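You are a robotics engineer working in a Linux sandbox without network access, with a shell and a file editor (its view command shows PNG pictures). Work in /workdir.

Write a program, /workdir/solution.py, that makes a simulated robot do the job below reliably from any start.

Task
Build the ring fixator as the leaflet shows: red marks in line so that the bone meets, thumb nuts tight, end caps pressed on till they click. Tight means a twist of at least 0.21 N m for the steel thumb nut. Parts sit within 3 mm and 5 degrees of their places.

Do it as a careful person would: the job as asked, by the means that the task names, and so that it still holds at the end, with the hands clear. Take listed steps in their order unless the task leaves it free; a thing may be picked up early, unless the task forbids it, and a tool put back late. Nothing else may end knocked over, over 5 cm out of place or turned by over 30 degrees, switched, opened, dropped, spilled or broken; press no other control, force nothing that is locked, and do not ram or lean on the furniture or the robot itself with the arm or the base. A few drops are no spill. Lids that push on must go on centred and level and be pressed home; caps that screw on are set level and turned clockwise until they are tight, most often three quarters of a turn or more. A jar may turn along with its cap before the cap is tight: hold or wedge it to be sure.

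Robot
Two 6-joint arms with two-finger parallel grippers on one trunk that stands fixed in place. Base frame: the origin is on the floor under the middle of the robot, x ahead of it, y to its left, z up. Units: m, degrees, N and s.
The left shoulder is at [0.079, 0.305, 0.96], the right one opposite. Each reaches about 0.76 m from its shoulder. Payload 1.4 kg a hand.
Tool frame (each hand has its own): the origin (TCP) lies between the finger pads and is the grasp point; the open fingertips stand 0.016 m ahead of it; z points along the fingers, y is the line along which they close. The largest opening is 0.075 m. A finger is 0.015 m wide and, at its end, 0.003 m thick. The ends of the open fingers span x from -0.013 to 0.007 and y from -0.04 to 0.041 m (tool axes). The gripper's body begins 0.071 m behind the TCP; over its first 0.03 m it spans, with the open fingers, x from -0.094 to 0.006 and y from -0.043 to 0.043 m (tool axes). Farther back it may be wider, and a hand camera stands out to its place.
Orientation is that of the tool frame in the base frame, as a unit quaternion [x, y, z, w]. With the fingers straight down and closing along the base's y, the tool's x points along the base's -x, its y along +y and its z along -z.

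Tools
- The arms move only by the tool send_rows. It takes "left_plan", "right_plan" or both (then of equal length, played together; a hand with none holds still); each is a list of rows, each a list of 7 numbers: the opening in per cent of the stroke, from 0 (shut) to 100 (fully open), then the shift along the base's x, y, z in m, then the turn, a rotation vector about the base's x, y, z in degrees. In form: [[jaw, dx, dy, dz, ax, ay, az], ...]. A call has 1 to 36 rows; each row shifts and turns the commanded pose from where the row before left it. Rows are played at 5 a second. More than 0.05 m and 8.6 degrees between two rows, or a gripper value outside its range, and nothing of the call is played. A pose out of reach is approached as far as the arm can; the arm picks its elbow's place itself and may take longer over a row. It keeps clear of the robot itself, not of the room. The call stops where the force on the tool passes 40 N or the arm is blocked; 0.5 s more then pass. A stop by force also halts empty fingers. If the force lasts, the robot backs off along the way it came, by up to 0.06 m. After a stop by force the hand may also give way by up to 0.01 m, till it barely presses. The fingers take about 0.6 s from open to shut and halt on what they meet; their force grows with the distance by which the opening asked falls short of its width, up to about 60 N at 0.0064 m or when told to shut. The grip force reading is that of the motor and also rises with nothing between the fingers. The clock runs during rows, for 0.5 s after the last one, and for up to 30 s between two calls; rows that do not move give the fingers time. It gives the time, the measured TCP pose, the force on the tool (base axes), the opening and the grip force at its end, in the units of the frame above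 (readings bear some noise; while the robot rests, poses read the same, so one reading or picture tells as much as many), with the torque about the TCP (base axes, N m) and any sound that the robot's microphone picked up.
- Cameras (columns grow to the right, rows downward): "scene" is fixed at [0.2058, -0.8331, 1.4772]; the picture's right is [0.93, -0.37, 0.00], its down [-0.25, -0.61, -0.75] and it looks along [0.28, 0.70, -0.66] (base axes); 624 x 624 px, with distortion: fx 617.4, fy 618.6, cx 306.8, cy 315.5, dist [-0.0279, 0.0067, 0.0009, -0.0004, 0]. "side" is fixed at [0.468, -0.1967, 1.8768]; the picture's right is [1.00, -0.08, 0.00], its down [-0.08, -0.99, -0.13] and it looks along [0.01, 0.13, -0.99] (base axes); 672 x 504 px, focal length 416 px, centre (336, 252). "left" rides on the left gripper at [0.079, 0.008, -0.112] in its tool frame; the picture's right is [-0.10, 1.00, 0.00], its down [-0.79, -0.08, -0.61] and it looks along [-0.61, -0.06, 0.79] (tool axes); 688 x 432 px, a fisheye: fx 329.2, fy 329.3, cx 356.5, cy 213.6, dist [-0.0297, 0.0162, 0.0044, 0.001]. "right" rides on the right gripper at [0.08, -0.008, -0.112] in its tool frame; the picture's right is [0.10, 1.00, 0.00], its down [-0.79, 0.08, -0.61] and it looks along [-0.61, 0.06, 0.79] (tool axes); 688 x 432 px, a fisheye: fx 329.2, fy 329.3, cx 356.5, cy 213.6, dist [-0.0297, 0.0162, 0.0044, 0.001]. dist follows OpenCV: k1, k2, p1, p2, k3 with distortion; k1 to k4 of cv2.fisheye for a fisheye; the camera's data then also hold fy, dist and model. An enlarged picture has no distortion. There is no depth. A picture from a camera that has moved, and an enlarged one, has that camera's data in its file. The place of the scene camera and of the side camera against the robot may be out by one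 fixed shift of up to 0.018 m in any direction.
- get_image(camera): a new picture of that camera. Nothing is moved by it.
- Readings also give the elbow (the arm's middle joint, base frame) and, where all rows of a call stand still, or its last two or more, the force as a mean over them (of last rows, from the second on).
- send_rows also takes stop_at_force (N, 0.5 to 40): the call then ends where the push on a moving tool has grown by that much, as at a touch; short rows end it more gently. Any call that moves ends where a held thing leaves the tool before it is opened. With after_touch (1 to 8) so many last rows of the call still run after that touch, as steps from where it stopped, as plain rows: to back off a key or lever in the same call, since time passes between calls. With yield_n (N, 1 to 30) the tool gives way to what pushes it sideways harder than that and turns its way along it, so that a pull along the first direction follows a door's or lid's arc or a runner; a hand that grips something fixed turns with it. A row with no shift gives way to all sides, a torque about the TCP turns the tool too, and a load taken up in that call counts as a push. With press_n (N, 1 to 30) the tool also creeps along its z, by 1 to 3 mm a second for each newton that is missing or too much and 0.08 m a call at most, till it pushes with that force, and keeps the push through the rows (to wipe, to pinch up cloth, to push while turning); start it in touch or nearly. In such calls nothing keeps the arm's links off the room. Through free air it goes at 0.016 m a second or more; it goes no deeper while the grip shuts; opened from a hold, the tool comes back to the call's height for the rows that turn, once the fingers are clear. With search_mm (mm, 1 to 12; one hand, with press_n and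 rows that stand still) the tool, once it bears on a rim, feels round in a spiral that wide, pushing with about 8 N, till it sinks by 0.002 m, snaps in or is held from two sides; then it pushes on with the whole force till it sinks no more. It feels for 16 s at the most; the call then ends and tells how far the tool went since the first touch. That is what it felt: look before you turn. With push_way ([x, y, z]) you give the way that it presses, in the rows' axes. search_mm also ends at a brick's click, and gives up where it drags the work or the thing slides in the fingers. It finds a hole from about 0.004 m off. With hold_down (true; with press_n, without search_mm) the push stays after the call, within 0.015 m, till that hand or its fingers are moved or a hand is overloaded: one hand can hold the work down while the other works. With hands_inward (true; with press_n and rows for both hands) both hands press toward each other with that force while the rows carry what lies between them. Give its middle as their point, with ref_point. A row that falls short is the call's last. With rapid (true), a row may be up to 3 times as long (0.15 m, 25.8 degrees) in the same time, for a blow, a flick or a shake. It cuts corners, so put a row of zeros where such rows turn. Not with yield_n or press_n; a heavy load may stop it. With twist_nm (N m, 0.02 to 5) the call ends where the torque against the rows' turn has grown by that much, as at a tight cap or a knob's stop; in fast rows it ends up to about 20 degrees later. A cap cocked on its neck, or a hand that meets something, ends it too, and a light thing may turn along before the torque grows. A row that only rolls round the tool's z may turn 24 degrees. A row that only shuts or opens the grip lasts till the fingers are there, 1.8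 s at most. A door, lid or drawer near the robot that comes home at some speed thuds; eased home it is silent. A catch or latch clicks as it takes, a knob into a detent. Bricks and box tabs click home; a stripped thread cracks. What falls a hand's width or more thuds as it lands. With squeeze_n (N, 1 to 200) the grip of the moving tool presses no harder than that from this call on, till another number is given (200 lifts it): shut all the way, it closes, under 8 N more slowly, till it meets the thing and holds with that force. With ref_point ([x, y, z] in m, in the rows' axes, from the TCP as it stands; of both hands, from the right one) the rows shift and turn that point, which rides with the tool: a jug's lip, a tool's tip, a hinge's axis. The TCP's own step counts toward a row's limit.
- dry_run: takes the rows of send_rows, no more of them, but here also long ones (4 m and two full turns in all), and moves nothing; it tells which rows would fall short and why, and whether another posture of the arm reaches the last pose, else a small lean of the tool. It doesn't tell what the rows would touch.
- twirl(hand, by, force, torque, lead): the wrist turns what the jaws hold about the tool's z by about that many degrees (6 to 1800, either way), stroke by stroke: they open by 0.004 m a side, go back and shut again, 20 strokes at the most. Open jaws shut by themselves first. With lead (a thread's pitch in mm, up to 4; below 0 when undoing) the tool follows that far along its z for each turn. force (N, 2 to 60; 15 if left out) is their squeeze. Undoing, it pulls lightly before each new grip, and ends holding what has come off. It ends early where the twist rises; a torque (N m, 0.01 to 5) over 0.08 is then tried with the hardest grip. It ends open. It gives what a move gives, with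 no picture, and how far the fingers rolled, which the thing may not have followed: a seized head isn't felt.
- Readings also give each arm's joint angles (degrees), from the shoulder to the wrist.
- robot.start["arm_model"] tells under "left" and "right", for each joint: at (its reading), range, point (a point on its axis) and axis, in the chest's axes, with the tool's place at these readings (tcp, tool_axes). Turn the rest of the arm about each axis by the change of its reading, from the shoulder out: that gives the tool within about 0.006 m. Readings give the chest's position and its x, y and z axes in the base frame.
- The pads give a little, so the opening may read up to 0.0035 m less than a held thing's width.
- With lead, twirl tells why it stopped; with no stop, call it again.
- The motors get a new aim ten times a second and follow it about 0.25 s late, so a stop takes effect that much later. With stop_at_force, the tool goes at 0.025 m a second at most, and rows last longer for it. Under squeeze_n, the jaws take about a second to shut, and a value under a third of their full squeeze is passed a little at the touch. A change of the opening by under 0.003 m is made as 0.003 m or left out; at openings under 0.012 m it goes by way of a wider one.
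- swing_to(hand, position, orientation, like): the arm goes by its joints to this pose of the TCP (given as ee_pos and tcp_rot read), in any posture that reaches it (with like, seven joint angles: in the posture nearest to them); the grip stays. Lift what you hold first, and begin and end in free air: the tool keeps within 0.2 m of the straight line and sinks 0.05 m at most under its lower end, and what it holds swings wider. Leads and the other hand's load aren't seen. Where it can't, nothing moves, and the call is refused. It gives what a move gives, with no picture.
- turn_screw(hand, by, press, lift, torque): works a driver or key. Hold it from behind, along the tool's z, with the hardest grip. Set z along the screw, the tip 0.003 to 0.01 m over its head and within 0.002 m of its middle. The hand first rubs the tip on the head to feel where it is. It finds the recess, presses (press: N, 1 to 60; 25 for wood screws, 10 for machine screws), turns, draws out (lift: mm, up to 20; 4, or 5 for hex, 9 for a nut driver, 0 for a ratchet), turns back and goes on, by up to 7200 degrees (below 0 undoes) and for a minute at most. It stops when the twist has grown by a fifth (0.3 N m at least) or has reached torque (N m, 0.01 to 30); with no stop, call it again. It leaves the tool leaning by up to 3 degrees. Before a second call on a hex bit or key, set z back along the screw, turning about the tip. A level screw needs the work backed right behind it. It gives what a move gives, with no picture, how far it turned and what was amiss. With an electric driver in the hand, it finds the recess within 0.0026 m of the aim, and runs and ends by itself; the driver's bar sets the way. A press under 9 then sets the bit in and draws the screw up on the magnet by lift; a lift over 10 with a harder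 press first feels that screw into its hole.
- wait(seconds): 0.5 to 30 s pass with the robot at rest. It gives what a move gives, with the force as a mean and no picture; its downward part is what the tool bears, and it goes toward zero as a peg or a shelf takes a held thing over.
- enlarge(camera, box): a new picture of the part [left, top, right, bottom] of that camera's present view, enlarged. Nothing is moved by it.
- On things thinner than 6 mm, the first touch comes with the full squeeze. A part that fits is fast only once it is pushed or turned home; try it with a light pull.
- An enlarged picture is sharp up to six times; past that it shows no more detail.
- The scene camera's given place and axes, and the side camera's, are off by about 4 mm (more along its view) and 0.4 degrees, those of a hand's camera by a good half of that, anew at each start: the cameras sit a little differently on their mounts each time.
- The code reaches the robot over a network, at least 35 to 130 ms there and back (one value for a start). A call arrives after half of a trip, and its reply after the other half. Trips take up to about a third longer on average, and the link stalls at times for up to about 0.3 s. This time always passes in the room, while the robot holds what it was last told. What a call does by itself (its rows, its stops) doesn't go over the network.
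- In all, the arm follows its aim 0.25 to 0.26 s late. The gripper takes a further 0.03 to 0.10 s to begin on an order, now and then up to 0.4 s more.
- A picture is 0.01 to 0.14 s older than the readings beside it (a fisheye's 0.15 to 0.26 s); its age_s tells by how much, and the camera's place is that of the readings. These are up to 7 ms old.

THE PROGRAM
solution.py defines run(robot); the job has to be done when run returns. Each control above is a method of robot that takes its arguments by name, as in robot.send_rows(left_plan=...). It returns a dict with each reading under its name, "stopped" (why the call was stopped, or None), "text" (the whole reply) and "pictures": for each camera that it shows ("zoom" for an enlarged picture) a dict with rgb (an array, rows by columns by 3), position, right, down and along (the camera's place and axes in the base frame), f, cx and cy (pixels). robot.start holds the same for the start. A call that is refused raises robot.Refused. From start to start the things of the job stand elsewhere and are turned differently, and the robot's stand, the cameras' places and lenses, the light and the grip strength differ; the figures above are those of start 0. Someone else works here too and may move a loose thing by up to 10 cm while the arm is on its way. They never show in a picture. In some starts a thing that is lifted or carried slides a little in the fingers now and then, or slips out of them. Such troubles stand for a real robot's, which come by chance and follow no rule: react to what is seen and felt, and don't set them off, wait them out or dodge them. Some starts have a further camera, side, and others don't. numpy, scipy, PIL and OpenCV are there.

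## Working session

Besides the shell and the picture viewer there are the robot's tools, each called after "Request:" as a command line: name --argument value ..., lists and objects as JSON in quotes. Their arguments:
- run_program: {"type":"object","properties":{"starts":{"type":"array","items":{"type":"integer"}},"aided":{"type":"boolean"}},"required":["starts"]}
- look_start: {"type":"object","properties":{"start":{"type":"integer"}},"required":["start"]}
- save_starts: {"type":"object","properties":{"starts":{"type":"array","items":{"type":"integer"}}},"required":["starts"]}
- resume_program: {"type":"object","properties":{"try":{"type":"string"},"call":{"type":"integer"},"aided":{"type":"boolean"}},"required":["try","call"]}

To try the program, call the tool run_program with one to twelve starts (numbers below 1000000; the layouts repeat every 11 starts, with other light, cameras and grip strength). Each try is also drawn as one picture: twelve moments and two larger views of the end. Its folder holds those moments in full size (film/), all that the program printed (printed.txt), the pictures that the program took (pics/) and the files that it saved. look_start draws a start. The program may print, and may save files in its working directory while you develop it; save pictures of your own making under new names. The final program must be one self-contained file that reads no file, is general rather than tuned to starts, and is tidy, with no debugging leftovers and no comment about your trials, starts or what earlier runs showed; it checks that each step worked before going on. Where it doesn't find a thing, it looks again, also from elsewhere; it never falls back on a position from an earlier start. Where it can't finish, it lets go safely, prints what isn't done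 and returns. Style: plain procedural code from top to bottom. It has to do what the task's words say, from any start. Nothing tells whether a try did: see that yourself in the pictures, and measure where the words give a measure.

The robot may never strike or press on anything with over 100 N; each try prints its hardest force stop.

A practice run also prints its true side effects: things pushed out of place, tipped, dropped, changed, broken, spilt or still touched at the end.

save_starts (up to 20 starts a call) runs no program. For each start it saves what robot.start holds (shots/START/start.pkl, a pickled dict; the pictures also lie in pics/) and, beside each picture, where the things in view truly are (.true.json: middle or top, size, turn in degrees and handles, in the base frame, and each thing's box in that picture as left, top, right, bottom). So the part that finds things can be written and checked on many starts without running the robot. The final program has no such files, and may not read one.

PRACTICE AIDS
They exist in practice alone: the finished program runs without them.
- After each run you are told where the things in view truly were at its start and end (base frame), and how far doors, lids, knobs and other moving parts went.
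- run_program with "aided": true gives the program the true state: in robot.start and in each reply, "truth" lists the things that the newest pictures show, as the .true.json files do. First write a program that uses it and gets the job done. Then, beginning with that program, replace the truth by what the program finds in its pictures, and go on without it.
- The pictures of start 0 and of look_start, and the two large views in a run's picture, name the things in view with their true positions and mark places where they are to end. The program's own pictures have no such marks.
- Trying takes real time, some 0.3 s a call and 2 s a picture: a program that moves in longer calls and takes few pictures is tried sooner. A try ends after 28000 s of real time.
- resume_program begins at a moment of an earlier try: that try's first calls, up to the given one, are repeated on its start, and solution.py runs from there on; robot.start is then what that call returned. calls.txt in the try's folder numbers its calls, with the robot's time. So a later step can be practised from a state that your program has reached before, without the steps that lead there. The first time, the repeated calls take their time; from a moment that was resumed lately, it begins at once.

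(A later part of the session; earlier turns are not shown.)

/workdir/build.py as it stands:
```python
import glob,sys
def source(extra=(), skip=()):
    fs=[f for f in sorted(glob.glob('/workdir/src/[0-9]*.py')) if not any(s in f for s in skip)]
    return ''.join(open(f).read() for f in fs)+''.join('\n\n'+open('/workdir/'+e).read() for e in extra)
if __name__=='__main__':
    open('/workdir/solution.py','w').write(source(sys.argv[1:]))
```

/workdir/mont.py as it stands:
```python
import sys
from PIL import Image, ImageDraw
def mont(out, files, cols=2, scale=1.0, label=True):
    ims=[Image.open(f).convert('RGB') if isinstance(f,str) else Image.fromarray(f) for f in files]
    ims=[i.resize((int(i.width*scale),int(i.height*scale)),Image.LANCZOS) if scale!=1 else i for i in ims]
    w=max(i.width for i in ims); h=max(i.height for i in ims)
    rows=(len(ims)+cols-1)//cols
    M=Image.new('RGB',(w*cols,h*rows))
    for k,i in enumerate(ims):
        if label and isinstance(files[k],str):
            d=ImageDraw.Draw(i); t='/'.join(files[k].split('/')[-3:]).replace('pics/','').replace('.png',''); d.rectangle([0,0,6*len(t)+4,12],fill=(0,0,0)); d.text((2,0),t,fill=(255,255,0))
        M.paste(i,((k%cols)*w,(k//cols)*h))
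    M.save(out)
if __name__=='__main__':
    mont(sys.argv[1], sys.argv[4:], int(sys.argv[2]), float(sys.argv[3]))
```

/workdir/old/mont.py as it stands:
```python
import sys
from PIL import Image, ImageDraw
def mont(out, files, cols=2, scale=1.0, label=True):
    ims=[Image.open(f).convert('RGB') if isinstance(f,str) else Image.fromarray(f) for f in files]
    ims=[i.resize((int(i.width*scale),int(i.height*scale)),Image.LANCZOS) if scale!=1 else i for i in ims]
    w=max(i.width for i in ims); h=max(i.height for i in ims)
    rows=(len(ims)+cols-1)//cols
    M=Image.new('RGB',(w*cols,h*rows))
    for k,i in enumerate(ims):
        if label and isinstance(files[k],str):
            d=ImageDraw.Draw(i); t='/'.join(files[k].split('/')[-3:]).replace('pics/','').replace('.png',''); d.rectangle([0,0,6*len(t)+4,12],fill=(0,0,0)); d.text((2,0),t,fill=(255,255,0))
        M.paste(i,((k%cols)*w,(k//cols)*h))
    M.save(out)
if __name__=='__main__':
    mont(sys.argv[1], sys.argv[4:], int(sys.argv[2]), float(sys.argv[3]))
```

```bash
cd /workdir && cat src/60_vis.py src/65_find.py
```

```text
# ---------------------------------------------------------------- laying a model's edges on a picture
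# A model is a function of the eye's place (in the model's axes) that gives points on its visible edges and their directions.

def image_edges(pic, C, edges):
    """The usable edge points of a model at C (in the camera's axes), their pixels and their normals there."""
    X, along = edges(inv(C)[:3, 3])
    uv = to_pixels(pic, apply(C, X))
    d = to_pixels(pic, apply(C, X + 1e-4 * along)) - uv
    d /= np.linalg.norm(d, axis=1)[:, None] + 1e-12
    keep = inside(pic, uv) & (apply(C, X)[:, 2] > 0.02) & (sample(pic['covered'], uv) == 0)
    return X[keep], uv[keep], np.c_[-d[keep, 1], d[keep, 0]]


def nearest_edges(pic, uv, normals, half):
    """How far along each normal the likeliest edge within half pixels lies, and how strong it is."""
    steps = np.arange(-half - 2, half + 3)
    along = np.c_[normals[:, 1], -normals[:, 0]]
    profile = sum(sample(pic['soft'], (uv + k * along)[:, None] + steps[:, None] * normals[:, None]) for k in range(-2, 3))
    slope = np.linalg.norm(profile[:, 2:] - profile[:, :-2], axis=2) / 10
    a, b, c = slope[:, :-2], slope[:, 1:-1], slope[:, 2:]
    offsets = steps[2:-2] + np.clip(0.5 * (a - c) / np.minimum(a - 2 * b + c, -1e-9), -1, 1)
    score = np.where((b >= a) & (b > c) & (b > 0.004), np.sqrt(b) * np.exp(-0.5 * (offsets / (0.6 * half)) ** 2), 0)
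    i, k = np.arange(len(uv)), score.argmax(1)
    return offsets[i, k], np.where(score[i, k] > 0, b[i, k], 0)


def fit(pic, T, edges, spread, halves):
    """Refines the model's pose T, which is known to within spread; also gives the share of its edges met, less those lost in glare."""
    prior, stiff = T, np.asarray(spread, float) ** -2
    for half in halves:
        C = inv(pic['pose']) @ T
        X, uv, normals = image_edges(pic, C, edges)
        if len(X) < 12:
            return T, 0.0
        J = np.stack([((to_pixels(pic, apply(C @ twist(e), X)) - uv) * normals).sum(1) / 1e-5 for e in np.eye(6) * 1e-5], 1)
        (off, strength), x = nearest_edges(pic, uv, normals, half), np.zeros(6)
        for scale in np.maximum(half * np.array([1, 0.6, 0.4, 0.3]), 0.6):
            w = np.minimum(strength / 0.015, 1) / (1 + ((off - J @ x) / scale) ** 2) ** 2 / (1 + half / 3)
            x = np.linalg.solve(J.T @ (J * w[:, None]) + np.diag(stiff), J.T @ (w * off) + stiff * untwist(inv(T) @ prior))
        T = T @ twist(x)
    met, glare = (strength > 0) & (np.abs(off - J @ x) < 1.2), sample(pic['soft'], uv).min(1) > GLARE
    return T, met.sum() / max((met | ~glare).sum(), 0.7 * len(met))


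def edge_field(image, floor=0.01):
    """The direction of the edge at each pixel as a doubled angle, of length one where the edge is clear."""
    gx, gy = cv2.Sobel(image, -1, 1, 0, scale=0.125), cv2.Sobel(image, -1, 0, 1, scale=0.125)
    xx, yy, xy = (gx * gx).sum(2), (gy * gy).sum(2), (gx * gy).sum(2)
    return cv2.GaussianBlur(np.dstack([xx - yy, 2 * xy]), (0, 0), 1) / (cv2.GaussianBlur(xx + yy, (0, 0), 1)[..., None] + floor ** 2)


def field_of(pic):
    if 'field' not in pic:
        pic['field'] = edge_field(pic['soft']) * (pic['covered'] == 0)[..., None]
    return pic['field']


def doubled(normals):
    return np.float32(np.c_[normals[:, 0] ** 2 - normals[:, 1] ** 2, 2 * normals[:, 0] * normals[:, 1]])


def agreement(pic, T, edges, all_round=False):
    """How well the picture's edges lie along those of the model at T; all_round leaves out what straight edges would give as well."""
    X, uv, normals = image_edges(pic, inv(pic['pose']) @ T, edges)
    if len(X) < 12:
        return 0.0
    return (sample(field_of(pic), uv) * (doubled(normals) - all_round * doubled(normals).mean(0))).sum(1).mean()


def slide(pic, T, edges, reach, scales=(1,), blur=1.5):
    """Shifts the model across the picture, by up to reach pixels, to where its edges agree best; also gives that agreement."""
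    C = inv(pic['pose']) @ T
    X, uv, normals = image_edges(pic, C, edges)
    if len(X) < 12:
        return T, 0.0
    pad, size = reach + 120, 2 * reach + 1
    field = cv2.copyMakeBorder(cv2.GaussianBlur(field_of(pic), (0, 0), blur), pad, pad, pad, pad, cv2.BORDER_CONSTANT)
    middle = apply(C, X.mean(0))
    centre, best = to_pixels(pic, middle), (-np.inf,)
    for scale in scales:
        corners = np.rint(centre + (uv - centre) * scale).astype(int) + pad - reach
        scores = sum(field[v:v + size, u:u + size] @ d for (u, v), d in zip(corners, doubled(normals))) / len(uv)
        best = max(best, (scores.max(), scale) + np.unravel_index(scores.argmax(), scores.shape))
    score, scale, v, u = best
    moved = middle
    for _ in range(4):
        miss = centre + [u - reach, v - reach] - to_pixels(pic, moved)
        moved = unit(moved + np.r_[miss, 0] * moved[2] / pic['f']) * np.linalg.norm(middle) / scale
    return pic['pose'] @ shifted(C, moved - middle), score


def face_view(pic, T, half, cell):
    """The picture laid out on the x-y plane of the pose T: the places, their colours and which of them are in view."""
    axis = np.arange(-half, half + cell / 2, cell)
    X = apply(T, np.stack(np.meshgrid(axis, axis, 0), -1)[:, :, 0])
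    C = apply(inv(pic['pose']), X)
    uv = to_pixels(pic, C)
    return X, sample(pic['soft'], uv), inside(pic, uv) & (C[..., 2] > 0.03) & (sample(pic['covered'], uv) == 0)


def colour_names(soft):
    """For colours taken from a picture's smoothed copy: which of them go by which name."""
    hsv = cv2.cvtColor(np.float32(soft ** 2 - 0.02).clip(0, 1).reshape(-1, 1, 3), cv2.COLOR_RGB2HSV).reshape(soft.shape)
    hue, rich, light = hsv[..., 0], hsv[..., 1], hsv[..., 2]
    return dict(red=((hue < 15) | (hue > 330)) & (rich > 0.33) & (light > 0.3),
                orange=(hue > 16) & (hue < 45) & (rich > 0.57) & (light > 0.17),
                gold=(hue > 34) & (hue < 70) & (rich > 0.25) & (light > 0.35),
                green=(hue > 95) & (hue < 175) & (rich > 0.25) & (light > 0.06),
                blue=(hue > 185) & (hue < 250) & (rich > 0.33) & (light > 0.25),
                grey=(rich < 0.25) & (light < 0.8) | (light < 0.2),
                dark=(rich < 0.45) & (light < 0.45) | (light < 0.12),
                black=(rich < 0.33) & (light < 0.2),
                pale=(rich < 0.25) & (light > 0.25))


# ---------------------------------------------------------------- finding the base and learning the arms' errors

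def view_pose(target, heading, steep, distance, below, roll=0.0):
    """A tool pose from which the camera looks down at target at that steepness and sees it so far below the fingers."""
    R = grip_pose(np.zeros(3), heading, (90 - steep + below - 37.6) * DEG)[:3, :3] @ turns(2, roll * DEG)
    eye = target - distance * polar(np.cos(steep * DEG), heading, -np.sin(steep * DEG))
    return pose(R, eye - R @ [0.079, 0, -0.112])


def bearing(arm, p):
    return np.arctan2(*(p - arm['root'])[1::-1])


def find_view(job, arm, target, heading, steep, distance, below=16, roll=0):
    """A pose for looking at target, as near to the one asked as the arm allows, or None."""
    aside = wrap(heading - bearing(arm, target))
    changes = itertools.product((0, 0.2, 0.4, 0.7, 1), (0, -6, 6, -12, 12, -18, 18, -24, 24), np.arange(0, 0.25, 0.025))
    for k, more, back in sorted(changes, key=lambda c: 0.5 * c[0] * abs(aside) / DEG + abs(c[1]) + 250 * c[2]):
        view = view_pose(target, heading - k * aside, np.clip(steep + more, 16, 80), distance + back, below, roll)
        lift = headroom(job, arm, view)
        if lift < 0.07 and leeway(arm, shifted(view, UP * lift)) > 7 * DEG:
            return shifted(view, UP * lift)
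    return None


def look_at(job, arm, *view):
    T = find_view(job, arm, *view)
    try:
        if T is not None:
            travel(job, arm, T)
    except Mishap:
        return False
    return T is not None


def round_scores(field, colour, cell, radii, band):
    """At each place of a top view: how well circles of these radii meet its edges, times the colour's share of the band between two radii."""
    x, y = np.meshgrid(*[np.arange(-(n := int(max(radii) / cell) + 5), n + 1) * cell] * 2)
    r, a = np.hypot(x, y), np.arctan2(y, x)
    rims = sum(np.exp(-0.5 * ((r - s) / (1.25 * cell)) ** 2) for s in radii)
    band = np.float32((r >= band[0]) & (r < band[1]))
    edges = sum(cv2.filter2D(field[..., i], -1, np.float32(rims * f(2 * a) / rims.sum())) for i, f in enumerate((np.cos, np.sin)))
    return edges * cv2.filter2D(np.float32(colour), -1, band / band.sum())


def ring_guesses(pic, colour, planes, half, scales):
    """Rings of that colour on these planes, the likeliest first: the poses of their upper faces, turned by their red marks."""
    eye, guesses = pic['pose'][:3, 3], []
    for plane in planes:
        X, view, seen = face_view(pic, plane, half, 0.002)
        names = colour_names(view)
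        field = edge_field(view, 0.02) * cv2.erode(np.uint8(seen), np.ones((5, 5)))[..., None]
        for scale in scales:
            scores = round_scores(field, names[colour] & seen, 0.002, (0.05 * scale, 0.07 * scale), 0.06 * scale + np.array([-0.007, 0.007]))
            middle = X[np.unravel_index(scores.argmax(), scores.shape)]
            mark = X[names['red'] & seen & (np.abs(np.linalg.norm(X - middle, axis=2) - scale * 0.06) < 0.012)]
            if scores.max() > 0.2 and len(mark) >= 8:
                away = (middle - np.median(mark, axis=0)) @ plane[:3, :3]
                guesses.append((scores.max(), pose(plane[:3, :3] @ turns(2, np.arctan2(away[1], away[0])), eye + (middle - eye) / scale)))
    return [T for _, T in sorted(guesses, key=lambda guess: -guess[0])]


def base_outline(base):
    return apply(base, np.vstack([polar(0.085, np.arange(8) * np.pi / 4, 0.02), RODS + UP * ROD_TOP]))


def sight_base(pic, guesses, least):
    """The bare base's pose as this picture shows it, or None if less than that share of its edges is met."""
    best, reach = (None, least), min(50, int(pic['f'] / 13))
    halves = [half for half in (24, 16, 12, 12, 8, 8, 5, 3, 2, 2) if half < reach / 2]
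    for guess in guesses:
        found, _ = slide(pic, guess, base_edges, reach, (0.96, 0.98, 1, 1.02, 1.04), 2.5)
        best = max(best, fit(pic, found, base_edges, [0.01] * 3 + [0.05] * 3, halves), key=lambda found: found[1])
        if best[1] > 0.8:
            break
    return best[0]


def base_guesses(pic, near, half):
    plane = upright(np.r_[near[:2], TABLE_GUESS + BASE_RING_Z])
    return [shifted(ring, -UP * BASE_RING_Z) for ring in ring_guesses(pic, 'grey', [plane], half, np.linspace(0.88, 1.12, 7))]


def learn_errors(job, arm, sightings, base_is_known):
    """Fits the arm's errors, and if need be the base's place, to sightings: (reading, slack, base in the camera's axes)."""
    guess = job['base']

    def base_of(x):
        return guess if base_is_known else guess @ upright(x[25:28], x[28])

    def misses(x):
        rows = []
        for read, slack, seen in sightings:
            trial = dict(arm, errors=x[:25], slack=slack)
            rows.append(untwist(inv(true_pose(trial, read)) @ base_of(x) @ inv(seen) @ inv(mount(trial))))
        rows = np.array(rows) / ([0.0003] * 3 + [0.0015] * 3)
        rows /= (1 + (rows ** 2).sum(1, keepdims=True) / 60) ** 0.25
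        return np.r_[rows.ravel(), (x[:25] - ERROR_MEAN) / ERROR_SPREAD, x[25:] / 0.1]

    x = least_squares(misses, np.r_[arm['errors'], np.zeros(4)], x_scale=0.001, max_nfev=15).x
    arm['errors'], job['base'] = x[:25], base_of(x)
    job['table'] = job['base'][2, 3]


def search_base(job, arm):
    """Looks over the table until the base shows, and gives its rough pose as the hand's camera has it."""
    for (steep, distance), (x, y) in itertools.product(((55, 0.44), (45, 0.36)), BASE_LOOKS):
        target = np.array([x, y, TABLE_GUESS + BASE_RING_Z])
        if look_at(job, arm, target, 0.6 * bearing(arm, target), steep, distance):
            pic = photo(job, arm)
            found = sight_base(pic, base_guesses(pic, target, 0.36), 0.7)
            if found is not None:
                return upright(found[:3, 3], yaw_of(found))
    raise Unfinished('the base is not in sight')


def calibrate(job, arm):
    """Looks at the base from all sides, and learns from that where the hand and its camera truly are."""
    base_is_known, sightings = job['base'] is not None, []
    if not base_is_known:
        job['base'] = search_base(job, arm)
    for aside, steep, distance, below, roll in CALIBRATION_VIEWS:
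        target = apply(job['base'], UP * 0.06)
        if not look_at(job, arm, target, bearing(arm, target) + aside * DEG, steep, distance, below, roll):
            continue
        guesses = (base_guesses(photo(job, arm), target, 0.16) if len(sightings) < 2 else []) + [job['base']]
        pic = photo(job, arm, base_outline(guesses[0]))
        found = sight_base(pic, guesses, 0.6)
        if found is not None:
            sightings.append((pic['read'], arm['slack'], inv(pic['pose']) @ found))
            learn_errors(job, arm, sightings, base_is_known)
    if len(sightings) < 5:
        raise Unfinished('the base could not be seen well enough')
    arm['doubt'] = 0.012
```

```bash
cd /workdir && cat src/66_survey.py
```

```text
# ---------------------------------------------------------------- finding the parts

def outline_of(T, r, z0, z1):
    return apply(T, np.vstack([polar(r, np.arange(8) * np.pi / 4, z) for z in (z0, z1)]))


def free_turn(kind, spread):
    return spread if 'ring' in kind or kind == 'thumb nut' else 1e-4


def colours_on(pic, kind, T):
    """The picture's colours on a part's top and side, and which of them show; on steel only what faces up counts, the rest is a mirror."""
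    part, eye = PARTS[kind], unit(apply(inv(T), pic['pose'][:3, 3]))
    if 'ring' in kind:
        X = polar(0.066, np.arange(36) * np.pi / 18, RING_T)
    elif part['colour'] == 'pale' and abs(T[2, 2]) < 0.5:
        X = polar(part['r'], np.arctan2(*(eye + T[2, :3])[1::-1]) + np.linspace(-0.7, 0.7, 24), part['height'] - 0.0045)
    else:
        toward = np.arctan2(eye[1], eye[0])
        r, z = (0.006, 0) if T[2, 2] < -0.5 else ((part['r'] + part['bore']) / 2, part['height'] - 0.003 * (kind == 'end cap'))
        X = polar(r, toward + np.linspace(-1.5, 1.5, 12), z)
        if part['colour'] != 'pale':
            X = np.vstack([X, polar(part['r'], toward, np.linspace(0.003, part['height'] - 0.003, 12))])
    uv = project(pic, apply(T, X))
    return sample(pic['soft'], uv), inside(pic, uv) & (sample(pic['covered'], uv) == 0)


def colour_share(pic, kind, T):
    """How much of what should be a part has its colour."""
    colours, shown = colours_on(pic, kind, T)
    return (colour_names(colours)[PARTS[kind]['colour']] & shown).sum() / max(shown.sum(), 6)


def in_full_view(pic, edges, T):
    return len(image_edges(pic, inv(pic['pose']) @ T, edges)[0]) / len(edges(apply(inv(T), pic['pose'][:3, 3]))[0])


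def best_places(scores, floor, count):
    peaks = np.argwhere((scores == cv2.dilate(scores, np.ones((15, 15)))) & (scores > floor))
    return sorted(map(tuple, peaks), key=lambda peak: -scores[peak])[:count]


def standing_guesses(job, pic, kind, centre, half):
    """Places at which a small part of this kind may be standing; each place is given as a list of poses."""
    part, cell = PARTS[kind], 0.0008
    top = part['height'] - 0.003 * (kind == 'end cap')
    X, view, seen = face_view(pic, upright(np.r_[centre[:2], job['table'] + TRAY_T + top]), half, cell)
    field = edge_field(view, 0.012) * cv2.erode(np.uint8(seen), np.ones((5, 5)))[..., None]
    radii = (part['r'], part['bore']) if part['bore'] else (part['r'],)
    scores = round_scores(field, colour_names(view)[part['colour']] & seen, cell, radii, (part['bore'] + 0.001, part['r'] - 0.001))
    return [[upright(X[peak] - UP * top)] for peak in best_places(scores, 0.15, 8)]


def lying_guesses(job, pic, kind, centre, half):
    """Places at which a coloured part of this kind may be lying on its side."""
    part, cell = PARTS[kind], 0.001
    X, view, seen = face_view(pic, upright(np.r_[centre[:2], job['table'] + 0.7 * TRAY_T + part['r']]), half, cell)
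    colour = np.float32(colour_names(view)[part['colour'].replace('dark', 'black')] & seen)
    x, y = np.meshgrid(*[np.arange(-45, 46) * cell] * 2)
    headings, scores = np.arange(24) * np.pi / 24, []
    for a in headings:
        beyond = np.maximum(np.abs(x * np.cos(a) + y * np.sin(a)) - part['height'] / 2, np.abs(y * np.cos(a) - x * np.sin(a)) - part['r'])
        body, rim = np.float32(beyond < -0.0005), np.float32((beyond > 0.003) & (beyond < 0.008))
        scores.append(cv2.filter2D(colour, -1, body / body.sum() - rim / rim.sum()))
    scores, guesses = np.array(scores), []
    for peak in best_places(scores.max(0), 0.45, 6):
        likely = np.arange(24) * np.pi / 12 if kind == 'end cap' else [headings[scores[:, peak[0], peak[1]].argmax()]]
        guesses.append([on_side(kind, X[peak], a) for a in likely])
    return guesses


def tipped_ring_guesses(job, pic, kind, centre, half):
    """Places at which a ring of this kind may be lying aslant."""
    X, view, seen = face_view(pic, upright(np.r_[centre[:2], job['table'] + 0.035]), half, 0.003)
    coloured = X[colour_names(view)[PARTS[kind]['colour']] & seen]
    if len(coloured) < 300:
        return []
    planes = [leaning(np.median(coloured, axis=0), lean * DEG, a * DEG) for lean in (10, 20, 30) for a in range(0, 360, 600 // lean)]
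    return [[T @ upright(-UP * RING_T)] for T in ring_guesses(pic, PARTS[kind]['colour'], planes, 0.11, (1,))[:3]]


def variants(kind, T):
    """Poses near T from which to try a part's model: a thumb nut's teeth may be anywhere, and a toppled spacer lies less surely."""
    if kind == 'thumb nut':
        return [T @ upright([0, 0, 0], k * TOOTH / 4) for k in range(4)]
    middle, angles = UP * PARTS[kind]['height'] / 2, (0, -7 * DEG, 7 * DEG) if 'spacer' in kind and not is_plumb(T) else (0,)
    return [T @ pose(rotv([a, b, 0]), middle) @ upright(-middle) for a, b in itertools.product(angles, repeat=2)]


def fit_part(pic, kind, T, spread, halves):
    """Fits a part's model; a ring's is tried at other turns too, since its rims fit at any."""
    edges = part_edges(kind)
    fits = [fit(pic, T, edges, spread, halves)]
    if 'ring' in kind:
        turned = [fits[0][0] @ upright([0, 0, 0], a * DEG) for a in np.arange(-7, 7.5, 0.5)]
        fits.append(fit(pic, max(turned, key=lambda T: agreement(pic, T, edges)), edges, spread, (5, 3, 2, 2)))
    return max(fits, key=lambda found: found[1])


def lay_model(pic, kind, guesses, pixels, spread):
    """Lays a part's model on the picture near the best of the guesses: its pose there, and the share of its edges that are met."""
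    edges, standing = part_edges(kind), is_plumb(guesses[0])
    starts = [start for T in guesses for start in variants(kind, T)]
    scales = 1 + np.linspace(-1, 1, 7) * min(0.06, 2 * spread / np.linalg.norm(starts[0][:3, 3] - pic['pose'][:3, 3]))
    T, _ = max((slide(pic, T, edges, int(min(pixels, 110)), scales) for T in starts), key=lambda found: found[1])
    lean = 0.1 if not standing else 0.03 if 'ring' in kind else 0.01
    halves = (8, 5, 5, 3, 2, 2) if standing else (16, 12, 8, 8, 5, 5, 3, 2, 2)
    T, share = fit_part(pic, kind, T, [spread] * 3 + [lean, lean, free_turn(kind, 0.05)], halves)
    return upright(T[:3, 3], yaw_of(T)) if is_upright(T) else T, share


def match(pic, kind, guesses, pixels, spread):
    """Finds a part near the guesses; a nut or cap is taken to point the other way if that fits clearly better."""
    def merit(fitted):
        return fitted[1] + 2 * agreement(pic, fitted[0], part_edges(kind))

    found = lay_model(pic, kind, guesses, pixels, spread)
    if kind not in ONE_WAY:
        return found
    turned = lay_model(pic, kind, [upside_down(kind, found[0])], pixels, spread)
    if merit(turned) > merit(found) + 0.07:
        found = max(found, lay_model(pic, kind, [upside_down(kind, turned[0])], pixels, spread), key=merit)
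    return turned if merit(turned) > merit(found) + 0.07 else found


def middle_of(kind, T):
    return apply(T, UP * (0 if 'ring' in kind else PARTS[kind]['height'] / 2))


def recognise(pic, kind, guesses, pixels=12):
    """The thing that the picture shows near one of these poses, or None."""
    toppled = 'ring' not in kind and not is_upright(guesses[0])
    T, share = match(pic, kind, guesses, pixels, 0.004 if toppled else 0.002)
    share -= 0 if toppled else max(0, 0.5 - agreement(pic, T, part_edges(kind)))
    if share < (0.58 if toppled else 0.72) or colour_share(pic, kind, T) < 0.6:
        return None
    whole = in_full_view(pic, part_edges(kind), T) > (0.6 if 'ring' in kind else 0.99 if toppled else 0.9)
    if 'ring' not in kind:
        ray = middle_of(kind, T) - pic['pose'][:3, 3]
        T = shifted(T, ray * (middle_of(kind, guesses[0]) - middle_of(kind, T))[2] / ray[2])
    share -= toppled * (0.1 if is_plumb(T) else 0.15)
    return dict(kind=kind, pose=T, share=share, whole=whole, placed=False, rod=None, fast='rest' not in PARTS[kind])


def spot(job, pic, centre, half):
    """The loose parts within half of centre that this picture shows; toppled ones are looked for once something has gone wrong."""
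    things, found = [], []
    if job['failed']:
        cover(pic, [outline_of(job['base'], 0.075, 0, ROD_TOP)])
    for kind, part in PARTS.items():
        if 'ring' in kind:
            top = upright(np.r_[centre[:2], job['table'] + STAND_TOP + RING_T])
            guesses = [[shifted(T, -UP * RING_T)] for T in ring_guesses(pic, part['colour'], [top], half + 0.07, (1,))]
            guesses += tipped_ring_guesses(job, pic, kind, centre, half + 0.07) if job['failed'] else []
        else:
            guesses = standing_guesses(job, pic, kind, centre, half)
            guesses += lying_guesses(job, pic, kind, centre, half) if job['failed'] and part['colour'] != 'pale' else []
        things += [thing for poses in guesses if (thing := recognise(pic, kind, poses))]
    taken = dict(pic, covered=np.zeros_like(pic['covered']))
    for thing in sorted(things, key=lambda thing: -thing['share'] - ('ring' in thing['kind'])):
        if not sample(taken['covered'], project(pic, middle_of(thing['kind'], thing['pose'])[None])).any():
            cover(taken, blocks_of(thing['kind'], thing['pose']))
            found += [thing] * int(thing['whole'])
    return found


def busy_places(job, pic, kind, centre):
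    """Places at which edges run all ways, as round a part of this kind, though no part is known to be there."""
    r, cell = PARTS[kind]['r'], 0.001
    rest = dict(pic, covered=pic['covered'].copy())
    cover(rest, [block for thing in job['things'] for block in blocks_of(thing['kind'], thing['pose'])])
    X, view, seen = face_view(rest, upright(np.r_[centre[:2], job['table'] + 0.7 * TRAY_T + r]), 0.16, cell)
    field = edge_field(view, 0.02) * cv2.erode(np.uint8(seen), np.ones((5, 5)))[..., None]
    means = cv2.GaussianBlur(np.dstack([field, np.linalg.norm(field, axis=2)]), (0, 0), 0.7 * r / cell)
    return [X[peak] for peak in best_places(means[..., 2] - np.linalg.norm(means[..., :2], axis=2), 0.25, 7)]


def fallen_guesses(pic, kind, p):
    """Poses in which a short part that shows at p may have come to rest: upside down, aslant, or standing like a wheel."""
    def resting(lean, toward):
        ray, sunk = p - pic['pose'][:3, 3], part['r'] - max(part['r'] * np.sin(lean * DEG), part['height'] / 2)
        return on_side(kind, p - ray * sunk / ray[2], toward * DEG, lean * DEG)

    part = PARTS[kind]
    aslant = [resting(lean, toward) for lean, step in ((30, 45), (60, 30), (120, 30), (150, 45)) for toward in range(0, 360, step)]
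    aslant.sort(key=lambda T: -slide(pic, T, part_edges(kind), 20)[1])
    return [resting(180, 0)] + aslant[:4] + [resting(90, toward) for toward in range(0, 180, 15)]


def is_credible(pic, thing):
    """Whether a fallen part fits well all round; if it stands like a wheel it may glint instead, but seen edge on must fit very well."""
    kind, T = thing['kind'], thing['pose']
    if agreement(pic, T, part_edges(kind), True) > 0.46:
        return True
    edge_on = abs(T[:3, 2] @ unit(middle_of(kind, T) - pic['pose'][:3, 3])) < 0.15
    return abs(T[2, 2]) < 0.5 and np.ptp(colours_on(pic, kind, T)[0].mean(1)) > 0.23 and thing['share'] > (0.63 if edge_on else 0.5)


def spot_fallen(job, pic, kind, centre):
    """The short parts of this kind that the picture shows in any attitude but upright."""
    things = [recognise(pic, kind, [T], 20) for p in busy_places(job, pic, kind, centre) for T in fallen_guesses(pic, kind, p)]
    return [thing for thing in things if thing and thing['whole'] and is_credible(pic, thing)]


def spot_posts(job, pic):
    """Notes how the posts are turned on the empty stands that this picture shows."""
    for stand in job['stands']:
        turned = [stand @ upright([0, 0, 0], a * DEG) for a in range(0, 180, 4)]
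        scores = [slide(pic, T, post_edges, 12, blur=2.5)[1] * (in_full_view(pic, post_edges, T) > 0.3) for T in turned]
        if max(scores) > 0.5:
            job['posts'] = [T for T in job['posts'] if apart(T, stand) > 0.04] + [turned[np.argmax(scores)]]


def bare_spots(job, pic, centre):
    """Those of the spots round which this picture shows nothing but the table's top."""
    X, view, seen = face_view(pic, upright(np.r_[centre[:2], job['table']]), 0.2, 0.002)
    steps = np.linalg.norm(cv2.morphologyEx(cv2.GaussianBlur(view, (0, 0), 1), cv2.MORPH_GRADIENT, np.ones((3, 3))), axis=2)
    usual = np.median(view[seen], axis=0) if seen.any() else np.ones(3)
    plain = seen & (steps < 0.045) & (np.linalg.norm(view / np.linalg.norm(view, axis=2)[..., None] - unit(usual), axis=2) < 0.035)
    room = 0.002 * cv2.distanceTransform(np.pad(np.uint8(plain), 1), cv2.DIST_L2, 5)[1:-1, 1:-1]
    places = X[room > 0.032][:, :2]
    return {spot for spot in SPOTS if (np.abs(places - spot).max(1) < 0.002).any()}


def loose(job, kind):
    return [thing for thing in job['things'] if thing['kind'] == kind and not thing['placed']]


def missing(job, kind):
    return (1 if 'ring' in kind else 3) - sum(thing['kind'] == kind for thing in job['things'])


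def forget(job, things):
    job['things'] = [thing for thing in job['things'] if not any(thing is other for other in things)]


def clash(a, b):
    """Whether two sightings would have their parts in each other's way."""
    A, B = (apply(t['pose'], np.linspace(0, UP * PARTS[t['kind']]['height'] * ('ring' not in t['kind']), 9)) for t in (a, b))
    return np.linalg.norm((A[:, None] - B)[..., :2], axis=2).min() < 0.7 * (PARTS[a['kind']]['r'] + PARTS[b['kind']]['r'])


def note_place(job, thing):
    """Notes where a part has been; under an upright ring there is a stand, and in an upright spacer there may be a peg."""
    T = thing['pose']
    job['used'].append(upright(middle_of(thing['kind'], T)))
    for name, word, reach in (('stands', 'ring', 0.04), ('pegs', 'spacer', 0.01)):
        if word in thing['kind'] and is_upright(T):
            job[name] = [other for other in job[name] if apart(other, T) > reach] + [T]


def remember(job, thing):
    """Adds a loose part to those known, unless likelier ones have its place or make up the number."""
    kind, middle = thing['kind'], upright(middle_of(thing['kind'], thing['pose']))
    rivals = [other for other in job['things'] if not other['placed'] and clash(other, thing)]
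    if missing(job, kind) == 0 and not any(other['kind'] == kind for other in rivals):
        rivals += sorted(loose(job, kind), key=lambda other: other['share'])[:1] or [thing]
    doubt = 0.1 * sum(apart(T, middle) < 0.035 for T in job['failed'])
    in_reach = any(apart(upright(arm['root']), middle) < REACH for arm in job['arms'].values()) and apart(job['base'], middle) > 0.08
    if in_reach and thing['share'] - doubt > 0.35 and all(other['share'] < thing['share'] for other in rivals):
        forget(job, rivals)
        job['things'].append(thing)
        note_place(job, thing)


def all_known(job):
    return not any(missing(job, kind) for kind in PARTS)


def look_over(job, place, aside, steep):
    for arm in sorted(job['arms'].values(), key=lambda arm: arm['side'] * (job['base'][1, 3] - place[1])):
        if look_at(job, arm, place, bearing(arm, place) + aside * DEG * arm['side'], steep, 0.34):
            pic = photo(job, arm, outline_of(upright(place), 0.13, -0.02, 0.02), 0)
            job['bare'] |= bare_spots(job, pic, place)
            for thing in spot(job, pic, place, 0.16):
                remember(job, thing)
            for kind in ('collar', 'thumb nut', 'end cap'):
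                for thing in spot_fallen(job, pic, kind, place) if job['failed'] and missing(job, kind) else []:
                    remember(job, thing)
            spot_posts(job, pic)
            return


def survey(job, near):
    """Looks over the table, the nearest places first and then from other sides, until all parts are accounted for."""
    for aside, steep, places in SURVEY_ROUNDS:
        tiles = [np.array([x, job['base'][1, 3] + side * y, job['table'] + 0.02]) for x, y in places for side in (1, -1)]
        while tiles and not all_known(job):
            near = tiles.pop(int(np.argmin([np.hypot(*(tile - near)[:2]) for tile in tiles])))
            look_over(job, near, aside, steep)


def look_again(job, near):
    """Forgets the loose parts round that place, unless just measured, and looks for them there from all sides and then elsewhere."""
    forget(job, [thing for thing in job['things'] if not (thing.pop('measured', False) or thing['placed']) and apart(thing['pose'], near) < 0.1])
    for i, (aside, steep) in enumerate(CLOSE_LOOKS):
        if i < 2 or not all_known(job):
            look_over(job, np.r_[near[:2, 3], job['table'] + 0.02], aside, steep)
    survey(job, near[:3, 3])
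```

```bash
cd /workdir && cat d.py && ls runs/044_start125 | head -80 && cat dbg.py
```

```text
import build as B_,pickle,json,glob,time,os
exec(compile(B_.source(),'all.py','exec')); open('/workdir/all.py','w').write(B_.source())
from mont import mont
from PIL import Image
np.set_printoptions(precision=4, suppress=True, linewidth=200)
def load(f): return pickle.load(open(f,'rb'))
class Fake: pass
KIND={'short spacer':'short spacer','long spacer':'long spacer','blue fixator ring':'blue ring','gold fixator ring':'gold ring','steel collar':'collar','steel thumb nut':'thumb nut','end cap':'end cap'}
def truth_things(tr):
    out=[]; base=None
    for t in tr:
        c=np.array(t['centre'])
        if t['name']=='fixator base': base=upright([c[0],c[1],t['foot_top_z'][0]],(t['yaw']+90)*DEG); continue
        if t['name'] not in KIND: continue
        k=KIND[t['name']]; z=t['foot_top_z'][0]+PARTS[k]['hang']
        out.append(dict(kind=k,pose=upright([c[0],c[1],z],(t['yaw']+90)*DEG),placed=False,rod=None))
    for k in ('thumb nut','end cap'):
        L=[t for t in out if t['kind']==k]; C=[t for t in out if t['kind']=='collar']
        if len(L)==2 and len(C)==3: out.append(dict(kind=k,pose=shifted(L[1]['pose'],C[2]['pose'][:3,3]-C[1]['pose'][:3,3]),placed=False,rod=None))
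    return base,out
def truth_job(s):
    r=Fake(); r.start=load('shots/%d/start.pkl'%s); job=new_job(r); best=[]
    for f in glob.glob('shots/%d/pics/*.true.json'%s):
        t=json.load(open(f))['things']
        if len(t)>len(best): best=t
    job['base'],job['things']=truth_things(best); job['table']=0.74
    job['stands']=[t['pose'].copy() for t in job['things'] if 'ring' in t['kind']]
    return job
def lp(f):
    pic,job,extra=load(f)
    if 'png' in pic: pic['rgb']=cv2.imdecode(pic['png'],-1); pic['covered']=cv2.imdecode(pic['cov'],-1)
    pic['soft']=cv2.GaussianBlur(np.sqrt(pic['rgb'].astype(np.float32)/255+0.02),(0,0),0.8)
    return pic,job,extra
def draw(pic,T,edges,im=None,col=(255,0,255),k=1):
    im=cv2.resize(pic['rgb'],None,fx=k,fy=k,interpolation=cv2.INTER_CUBIC) if im is None else im
    X,uv,n=image_edges(pic,inv(pic['pose'])@T,edges)
    for u,v in uv: cv2.circle(im,(int(round(((u+.5)*k-.5)*16)),int(round(((v+.5)*k-.5)*16))),14,col,-1,cv2.LINE_AA,4)
    return im
def outline(pic,im=None):
    im=pic['rgb'].copy() if im is None else im
    cv2.drawContours(im,cv2.findContours(pic['covered'],cv2.RETR_LIST,cv2.CHAIN_APPROX_NONE)[0],-1,(0,255,255),1); return im
def grid(ims,cols,f='tmp/m.png',scale=1):
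    h=max(i.shape[0] for i in ims); w=max(i.shape[1] for i in ims); rows=-(-len(ims)//cols)
    o=np.zeros((rows*h,cols*w,3),np.uint8)
    for k,i in enumerate(ims): o[k//cols*h:k//cols*h+i.shape[0],k%cols*w:k%cols*w+i.shape[1]]=i
    if scale!=1: o=cv2.resize(o,None,fx=scale,fy=scale,interpolation=cv2.INTER_AREA)
    Image.fromarray(o).save(f)
def unsoft(v): return np.uint8(np.clip(v**2-0.02,0,1)*255)
class Replay:
    """Plays a try's replies back, whatever is asked."""
    Refused=KeyError
    def __init__(s,run):
        s.run=run; s.log=load(run+'/log.pkl'); s.i=0
        s.files=sorted(f for f in glob.glob(run+'/pics/*.png') if not os.path.basename(f).startswith('000')); s.k=0
        s.start=load(run+'/start.pkl') if os.path.exists(run+'/start.pkl') else None
    def pic(s,f):
        p={k:(np.array(v) if isinstance(v,list) else v) for k,v in json.load(open(f[:-4]+'.json')).items()}
        p['rgb']=np.array(Image.open(f).convert('RGB')); return p
    def __getattr__(s,name):
        def call(**kw):
            n,nm,k,r=s.log[s.i]; s.i+=1
            assert nm==name,(n,nm,name)
            r=dict(r)
            if name in('get_image','enlarge'):
                f=s.files[s.k]; s.k+=1; r['pictures']={os.path.basename(f)[4:-4]:s.pic(f)}
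            return r
        return call
calls.txt
ck_short_spacer0.pkl
film.png
log.pkl
p_0050_spot.pkl
p_0052_spot.pkl
p_0054_spot.pkl
p_0056_spot.pkl
p_0059_spot.pkl
p_0061_spot.pkl
p_0063_spot.pkl
p_0065_spot.pkl
p_0067_locate.pkl
p_0073_locate.pkl
p_0080_hold.pkl
p_0084_hold.pkl
p_0085_frame.pkl
p_0089_hold.pkl
p_0090_frame.pkl
p_0094_hold.pkl
p_0095_frame.pkl
p_0112_locate.pkl
p_0117_locate.pkl
p_0125_hold.pkl
p_0129_hold.pkl
p_0130_frame.pkl
p_0134_hold.pkl
p_0135_frame.pkl
p_0143_locate.pkl
p_0147_locate.pkl
p_0158_spot.pkl
p_0160_spot.pkl
p_0162_spot.pkl
p_0164_spot.pkl
p_0166_spot.pkl
p_0168_spot.pkl
p_0170_spot.pkl
p_0172_spot.pkl
p_0175_spot.pkl
p_0177_spot.pkl
p_0179_spot.pkl
p_0181_spot.pkl
p_0183_spot.pkl
p_0185_spot.pkl
p_0187_spot.pkl
p_0189_spot.pkl
p_0192_spot.pkl
p_0194_spot.pkl
p_0196_spot.pkl
p_0198_spot.pkl
p_0200_spot.pkl
p_0202_spot.pkl
p_0204_spot.pkl
p_0206_spot.pkl
p_0209_spot.pkl
p_0211_spot.pkl
p_0213_spot.pkl
p_0215_spot.pkl
p_0218_spot.pkl
p_0221_spot.pkl
p_0223_locate.pkl
p_0229_locate.pkl
p_0238_spot.pkl
p_0240_spot.pkl
p_0243_locate.pkl
p_0246_spot.pkl
p_0248_spot.pkl
p_0250_locate.pkl
p_0252_spot.pkl
p_0254_spot.pkl
p_0256_locate.pkl
p_0258_spot.pkl
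p_0260_spot.pkl
p_0263_locate.pkl
p_0266_spot.pkl
p_0268_spot.pkl
p_0270_locate.pkl
p_0272_spot.pkl
p_0274_spot.pkl
p_0276_locate.pkl
import pickle, time, copy, traceback, sys, os
from PIL import Image
np.set_printoptions(precision=4, suppress=True, linewidth=200)
DBG = dict(n=0, log=[], clock=0, fits=[], job=None, depth=0, save='all')
class Spy:
    def __init__(s, robot): s._r = robot; s.start = robot.start; s.Refused = robot.Refused
    def __getattr__(s, name):
        f = getattr(s._r, name)
        def call(**kw):
            r = f(**kw); DBG['n'] += 1; DBG['clock'] = r.get('clock', DBG['clock'])
            DBG['log'].append((DBG['n'], name, kw, {k: v for k, v in r.items() if k not in ('pictures',)}))
            if 'truth' in r: DBG['truth'] = r['truth']
            if r.get('stopped'): say('STOPPED: %s' % r['stopped'])
            for l in r.get('text', '').split('\n'):
                if l.split(':')[0] not in r and l.strip() and 'joints allow' not in l and name not in ('get_image', 'enlarge'): say('TEXT ' + l[:200])
            for k in r:
                if 'sound' in k or 'heard' in k or 'reach' in k: say('%s: %s' % (k.upper(), r[k]))
            return r
        return call
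TRACE = open('trace.txt', 'w')
def say(*a): print('[%d %.0fs]' % (DBG['n'], DBG['clock']), *a, file=TRACE, flush=True)
def slim(job):
    j = {k: v for k, v in job.items() if k != 'robot'}; j = copy.deepcopy(j)
    for a in j['arms'].values(): a['lens'] = dict(a['lens'], rgb=np.zeros((432, 688, 0), np.uint8))
    return j
def keep(pic, tag, job=None, **extra):
    ok, jpg = cv2.imencode('.png', pic['rgb'], [cv2.IMWRITE_PNG_COMPRESSION, 3])
    pickle.dump((dict({k: v for k, v in pic.items() if k not in ('soft', 'field', 'rgb', 'covered')}, png=jpg, cov=cv2.imencode('.png', pic['covered'])[1]), slim(job) if job else None, extra), open('p_%s.pkl' % tag, 'wb'))
def checkpoint(job, tag):
    pickle.dump((DBG['n'], slim(job)), open('ck_%s.pkl' % tag, 'wb')); say('checkpoint', tag)
def save_log(): pickle.dump(DBG['log'], open('log.pkl', 'wb'))
def restore(robot, f):
    n, job = pickle.load(open(f, 'rb')); job['robot'] = Spy(robot); DBG['n'] = n; DBG['job'] = job
    for a in job['arms'].values(): a['lens'] = dict(a['lens'], rgb=np.zeros((432, 688, 3), np.uint8))
    return job
def mm(v): return (np.asarray(v) * 1000).round(1)
def pp(T): x = untwist(T); return '%s mm %s deg' % (mm(x[:3]), (x[3:] / DEG).round(1))
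def st(arm): return 'F %s Tq %s op %.1f' % (arm['force'], arm['torque'], arm['opening'] * 1000)
def hook(name, before=None, after=None):
    f = globals()[name]
    def g(*a, **k):
        state = before(*a, **k) if before else None
        try: r = f(*a, **k)
        except (Mishap, Unfinished) as e:
            if not getattr(e, 'told', 0): say('!! %s in %s: %s' % (type(e).__name__, name, e)); e.told = 1
            if after and name in ('locate', 'check_hold'): after(None, state, *a, **k)
            raise
        if after: after(r, state, *a, **k)
        return r
    globals()[name] = g
def fresh(*a, **k): DBG['fits'] = []
def shot(tag, fits=None, **extra):
    fits = DBG['fits'] if fits is None else fits
    if not fits: return 0
    pic, T, edges, share = max(fits, key=lambda f: f[3])
    X, uv, n = image_edges(pic, inv(pic['pose']) @ T, edges)
    keep(pic, '%04d_%s' % (DBG['n'], tag), DBG['job'], T=T, uv=uv, share=share, **extra)
    return round(float(share), 2)
hook('fit', after=lambda r, s, pic, T, edges, *a, **k: DBG['fits'].append((pic, r[0], edges, r[1])))
hook('new_job', after=lambda r, s, robot: DBG.update(job=r))
hook('learn_errors', after=lambda r, s, job, arm, sightings, known: arm.update(sightings=sightings))
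def cal_after(r, s, job, arm):
    rows = np.array([untwist(inv(true_pose(dict(arm, slack=sl), read)) @ job['base'] @ inv(C) @ inv(mount(arm))) for read, sl, C in arm['sightings']])
    x = arm['errors']; DBG['fits'] = []
    say('calibrated', arm['hand'], len(rows), 'rms', (rows.std(0) * ([1000] * 3 + [57.3] * 3)).round(2), 'off', (x[:6] / DEG).round(1), 'base', job['base'][:3, 3], round(yaw_of(job['base']) / DEG, 2))
hook('calibrate', after=cal_after)
hook('spot', after=lambda r, s, job, pic, c, half: (fresh(), keep(pic, '%04d_spot' % DBG['n'], job, centre=c), say('spot', c, [(t['kind'], round(float(t['share']), 2)) for t in r])))
hook('survey', after=lambda r, s, job, near: say('surveyed', all_known(job), [(t['kind'], t['pose'][:3, 3].round(3).tolist()) for t in job['things'] if not t['placed']]))
hook('locate', lambda job, arm, thing, m: (fresh(), thing['pose'])[1],
     lambda r, s, job, arm, thing, m: say(' locate', shot('locate', kind=thing['kind']), mm(thing['pose'][:3, 3] - s[:3, 3]), 'colour %.2f' % (colour_share(DBG['fits'][-1][0], thing['kind'], DBG['fits'][-1][1]) if DBG['fits'] else -1)))
hook('check_hold', lambda job, arm: (fresh(), arm['held'])[1], lambda r, s, job, arm: say(' hold', shot('hold'), pp(inv(s) @ arm['held']), 'op', mm(arm['opening'])))
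def frame_after(r, s, job, pic):
    say(' frame', shot('frame', DBG['fits'][:2]), None if r is None else mm(apply(r, UP * ROD_TOP) - apply(job['base'], UP * ROD_TOP))); fresh()
hook('sight_frame', fresh, frame_after)
hook('height_on_rod', None, lambda r, s, job, arm, kind, rod: say(' height', shot('height', DBG['fits'][-1:]), None if r is None else mm(r), 'colour %.2f' % colour_share(DBG['fits'][-1][0], kind, DBG['fits'][-1][1])))
hook('pick_up', lambda job, w: say('pick', w['thing']['kind'], w['arm']['hand'], w['thing']['pose'][:3, 3], 'tilt/pick/place/drop/cost', np.round([w['tilt'] / DEG, w['pick'] / DEG, w.get('place', 0) / DEG, w.get('drop', 0) * 1000, w.get('cost', 0)])),
     lambda r, s, job, w: say(' picked', st(w['arm'])))
hook('settle', after=lambda r, s, job, arm, T, *a: r or say(' unsettled', mm(T[:3, 3] - tool(arm)[:3, 3]), (arm['trim'] / DEG).round(2)))
hook('line_up', after=lambda r, s, job, way, rod: say(' lined up', pp(inv(r) @ tool(way['arm']) @ way['arm']['held'])))
hook('find_hole', lambda *a: DBG['n'], lambda r, s, job, arm, mouth: say(' hole', r, 'rubs', DBG['n'] - s - 1, mm(depth_on(arm, mouth))))
hook('slide_down', after=lambda r, s, job, arm, mouth, depth: say(' slid', mm(depth_on(arm, mouth)), 'of', mm(depth), st(arm)))
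hook('press_cap', lambda *a: DBG['n'], lambda r, s, job, arm, mouth: say(' cap', r, 'force', 2 + 3 * (DBG['n'] - s - 1), mm(depth_on(arm, mouth)), st(arm)))
hook('widest_swing', after=lambda r, s, *a: say(' swing', r[0]['hand'], np.round(np.array(r[1:]) / DEG)))
def swing_after(r, s, job, arm, p, tilt, first, last, push=0, rest=0):
    if push: DBG.setdefault('tw', []).append(float(arm['torque'][2]))
    elif DBG.get('tw'): say('  twists', DBG.pop('tw'))
hook('swing', after=swing_after)
hook('tighten', after=lambda r, s, *a: say('  last twists', DBG.pop('tw', None)))
for name in ('press_home', 'set_down', 'put_aside', 'look_again', 'empty_hands', 'recover'): hook(name, lambda *a, name=name: say('>>', name))
def way_text(w): return 'None' if not w else '%s %s lean %.0f tilt %.0f pick %.0f place %.0f drop %.0f cost %.1f goal %s lean %.0f' % (w['thing']['kind'], w['arm']['hand'], lean_of(w['start'])[0] / DEG, w['tilt'] / DEG, w['pick'] / DEG, w['place'] / DEG, w['drop'] * 1000, w['cost'], w['goal'][:3, 3].round(3), lean_of(w['goal'])[0] / DEG)
for name in ('way_to_stand', 'way_to_clear'): hook(name, None, lambda r, s, *a, name=name: say('>>', name, way_text(r)))
hook('play'); hook('grasp'); hook('put_on'); hook('bring'); hook('find_way')
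hook('install', lambda job, kind, rod: (checkpoint(job, '%s%s' % (kind.replace(' ', '_'), '' if rod is None else rod)), save_log()))
main = run
def run(robot):
    pickle.dump(robot.start, open('start.pkl', 'wb'))
    try: main(Spy(robot))
    except Exception: traceback.print_exc(file=TRACE); traceback.print_exc()
    print('calls', DBG['n'], 'clock', DBG['clock']); TRACE.flush()
    save_log()
def go_on(robot, ck):
    job = restore(robot, ck)
    steps = [(kind, rod) for kind in PARTS for rod in ([None] if 'ring' in kind else range(3))][sum(t['placed'] for t in job['things']):]
    return job, steps
```

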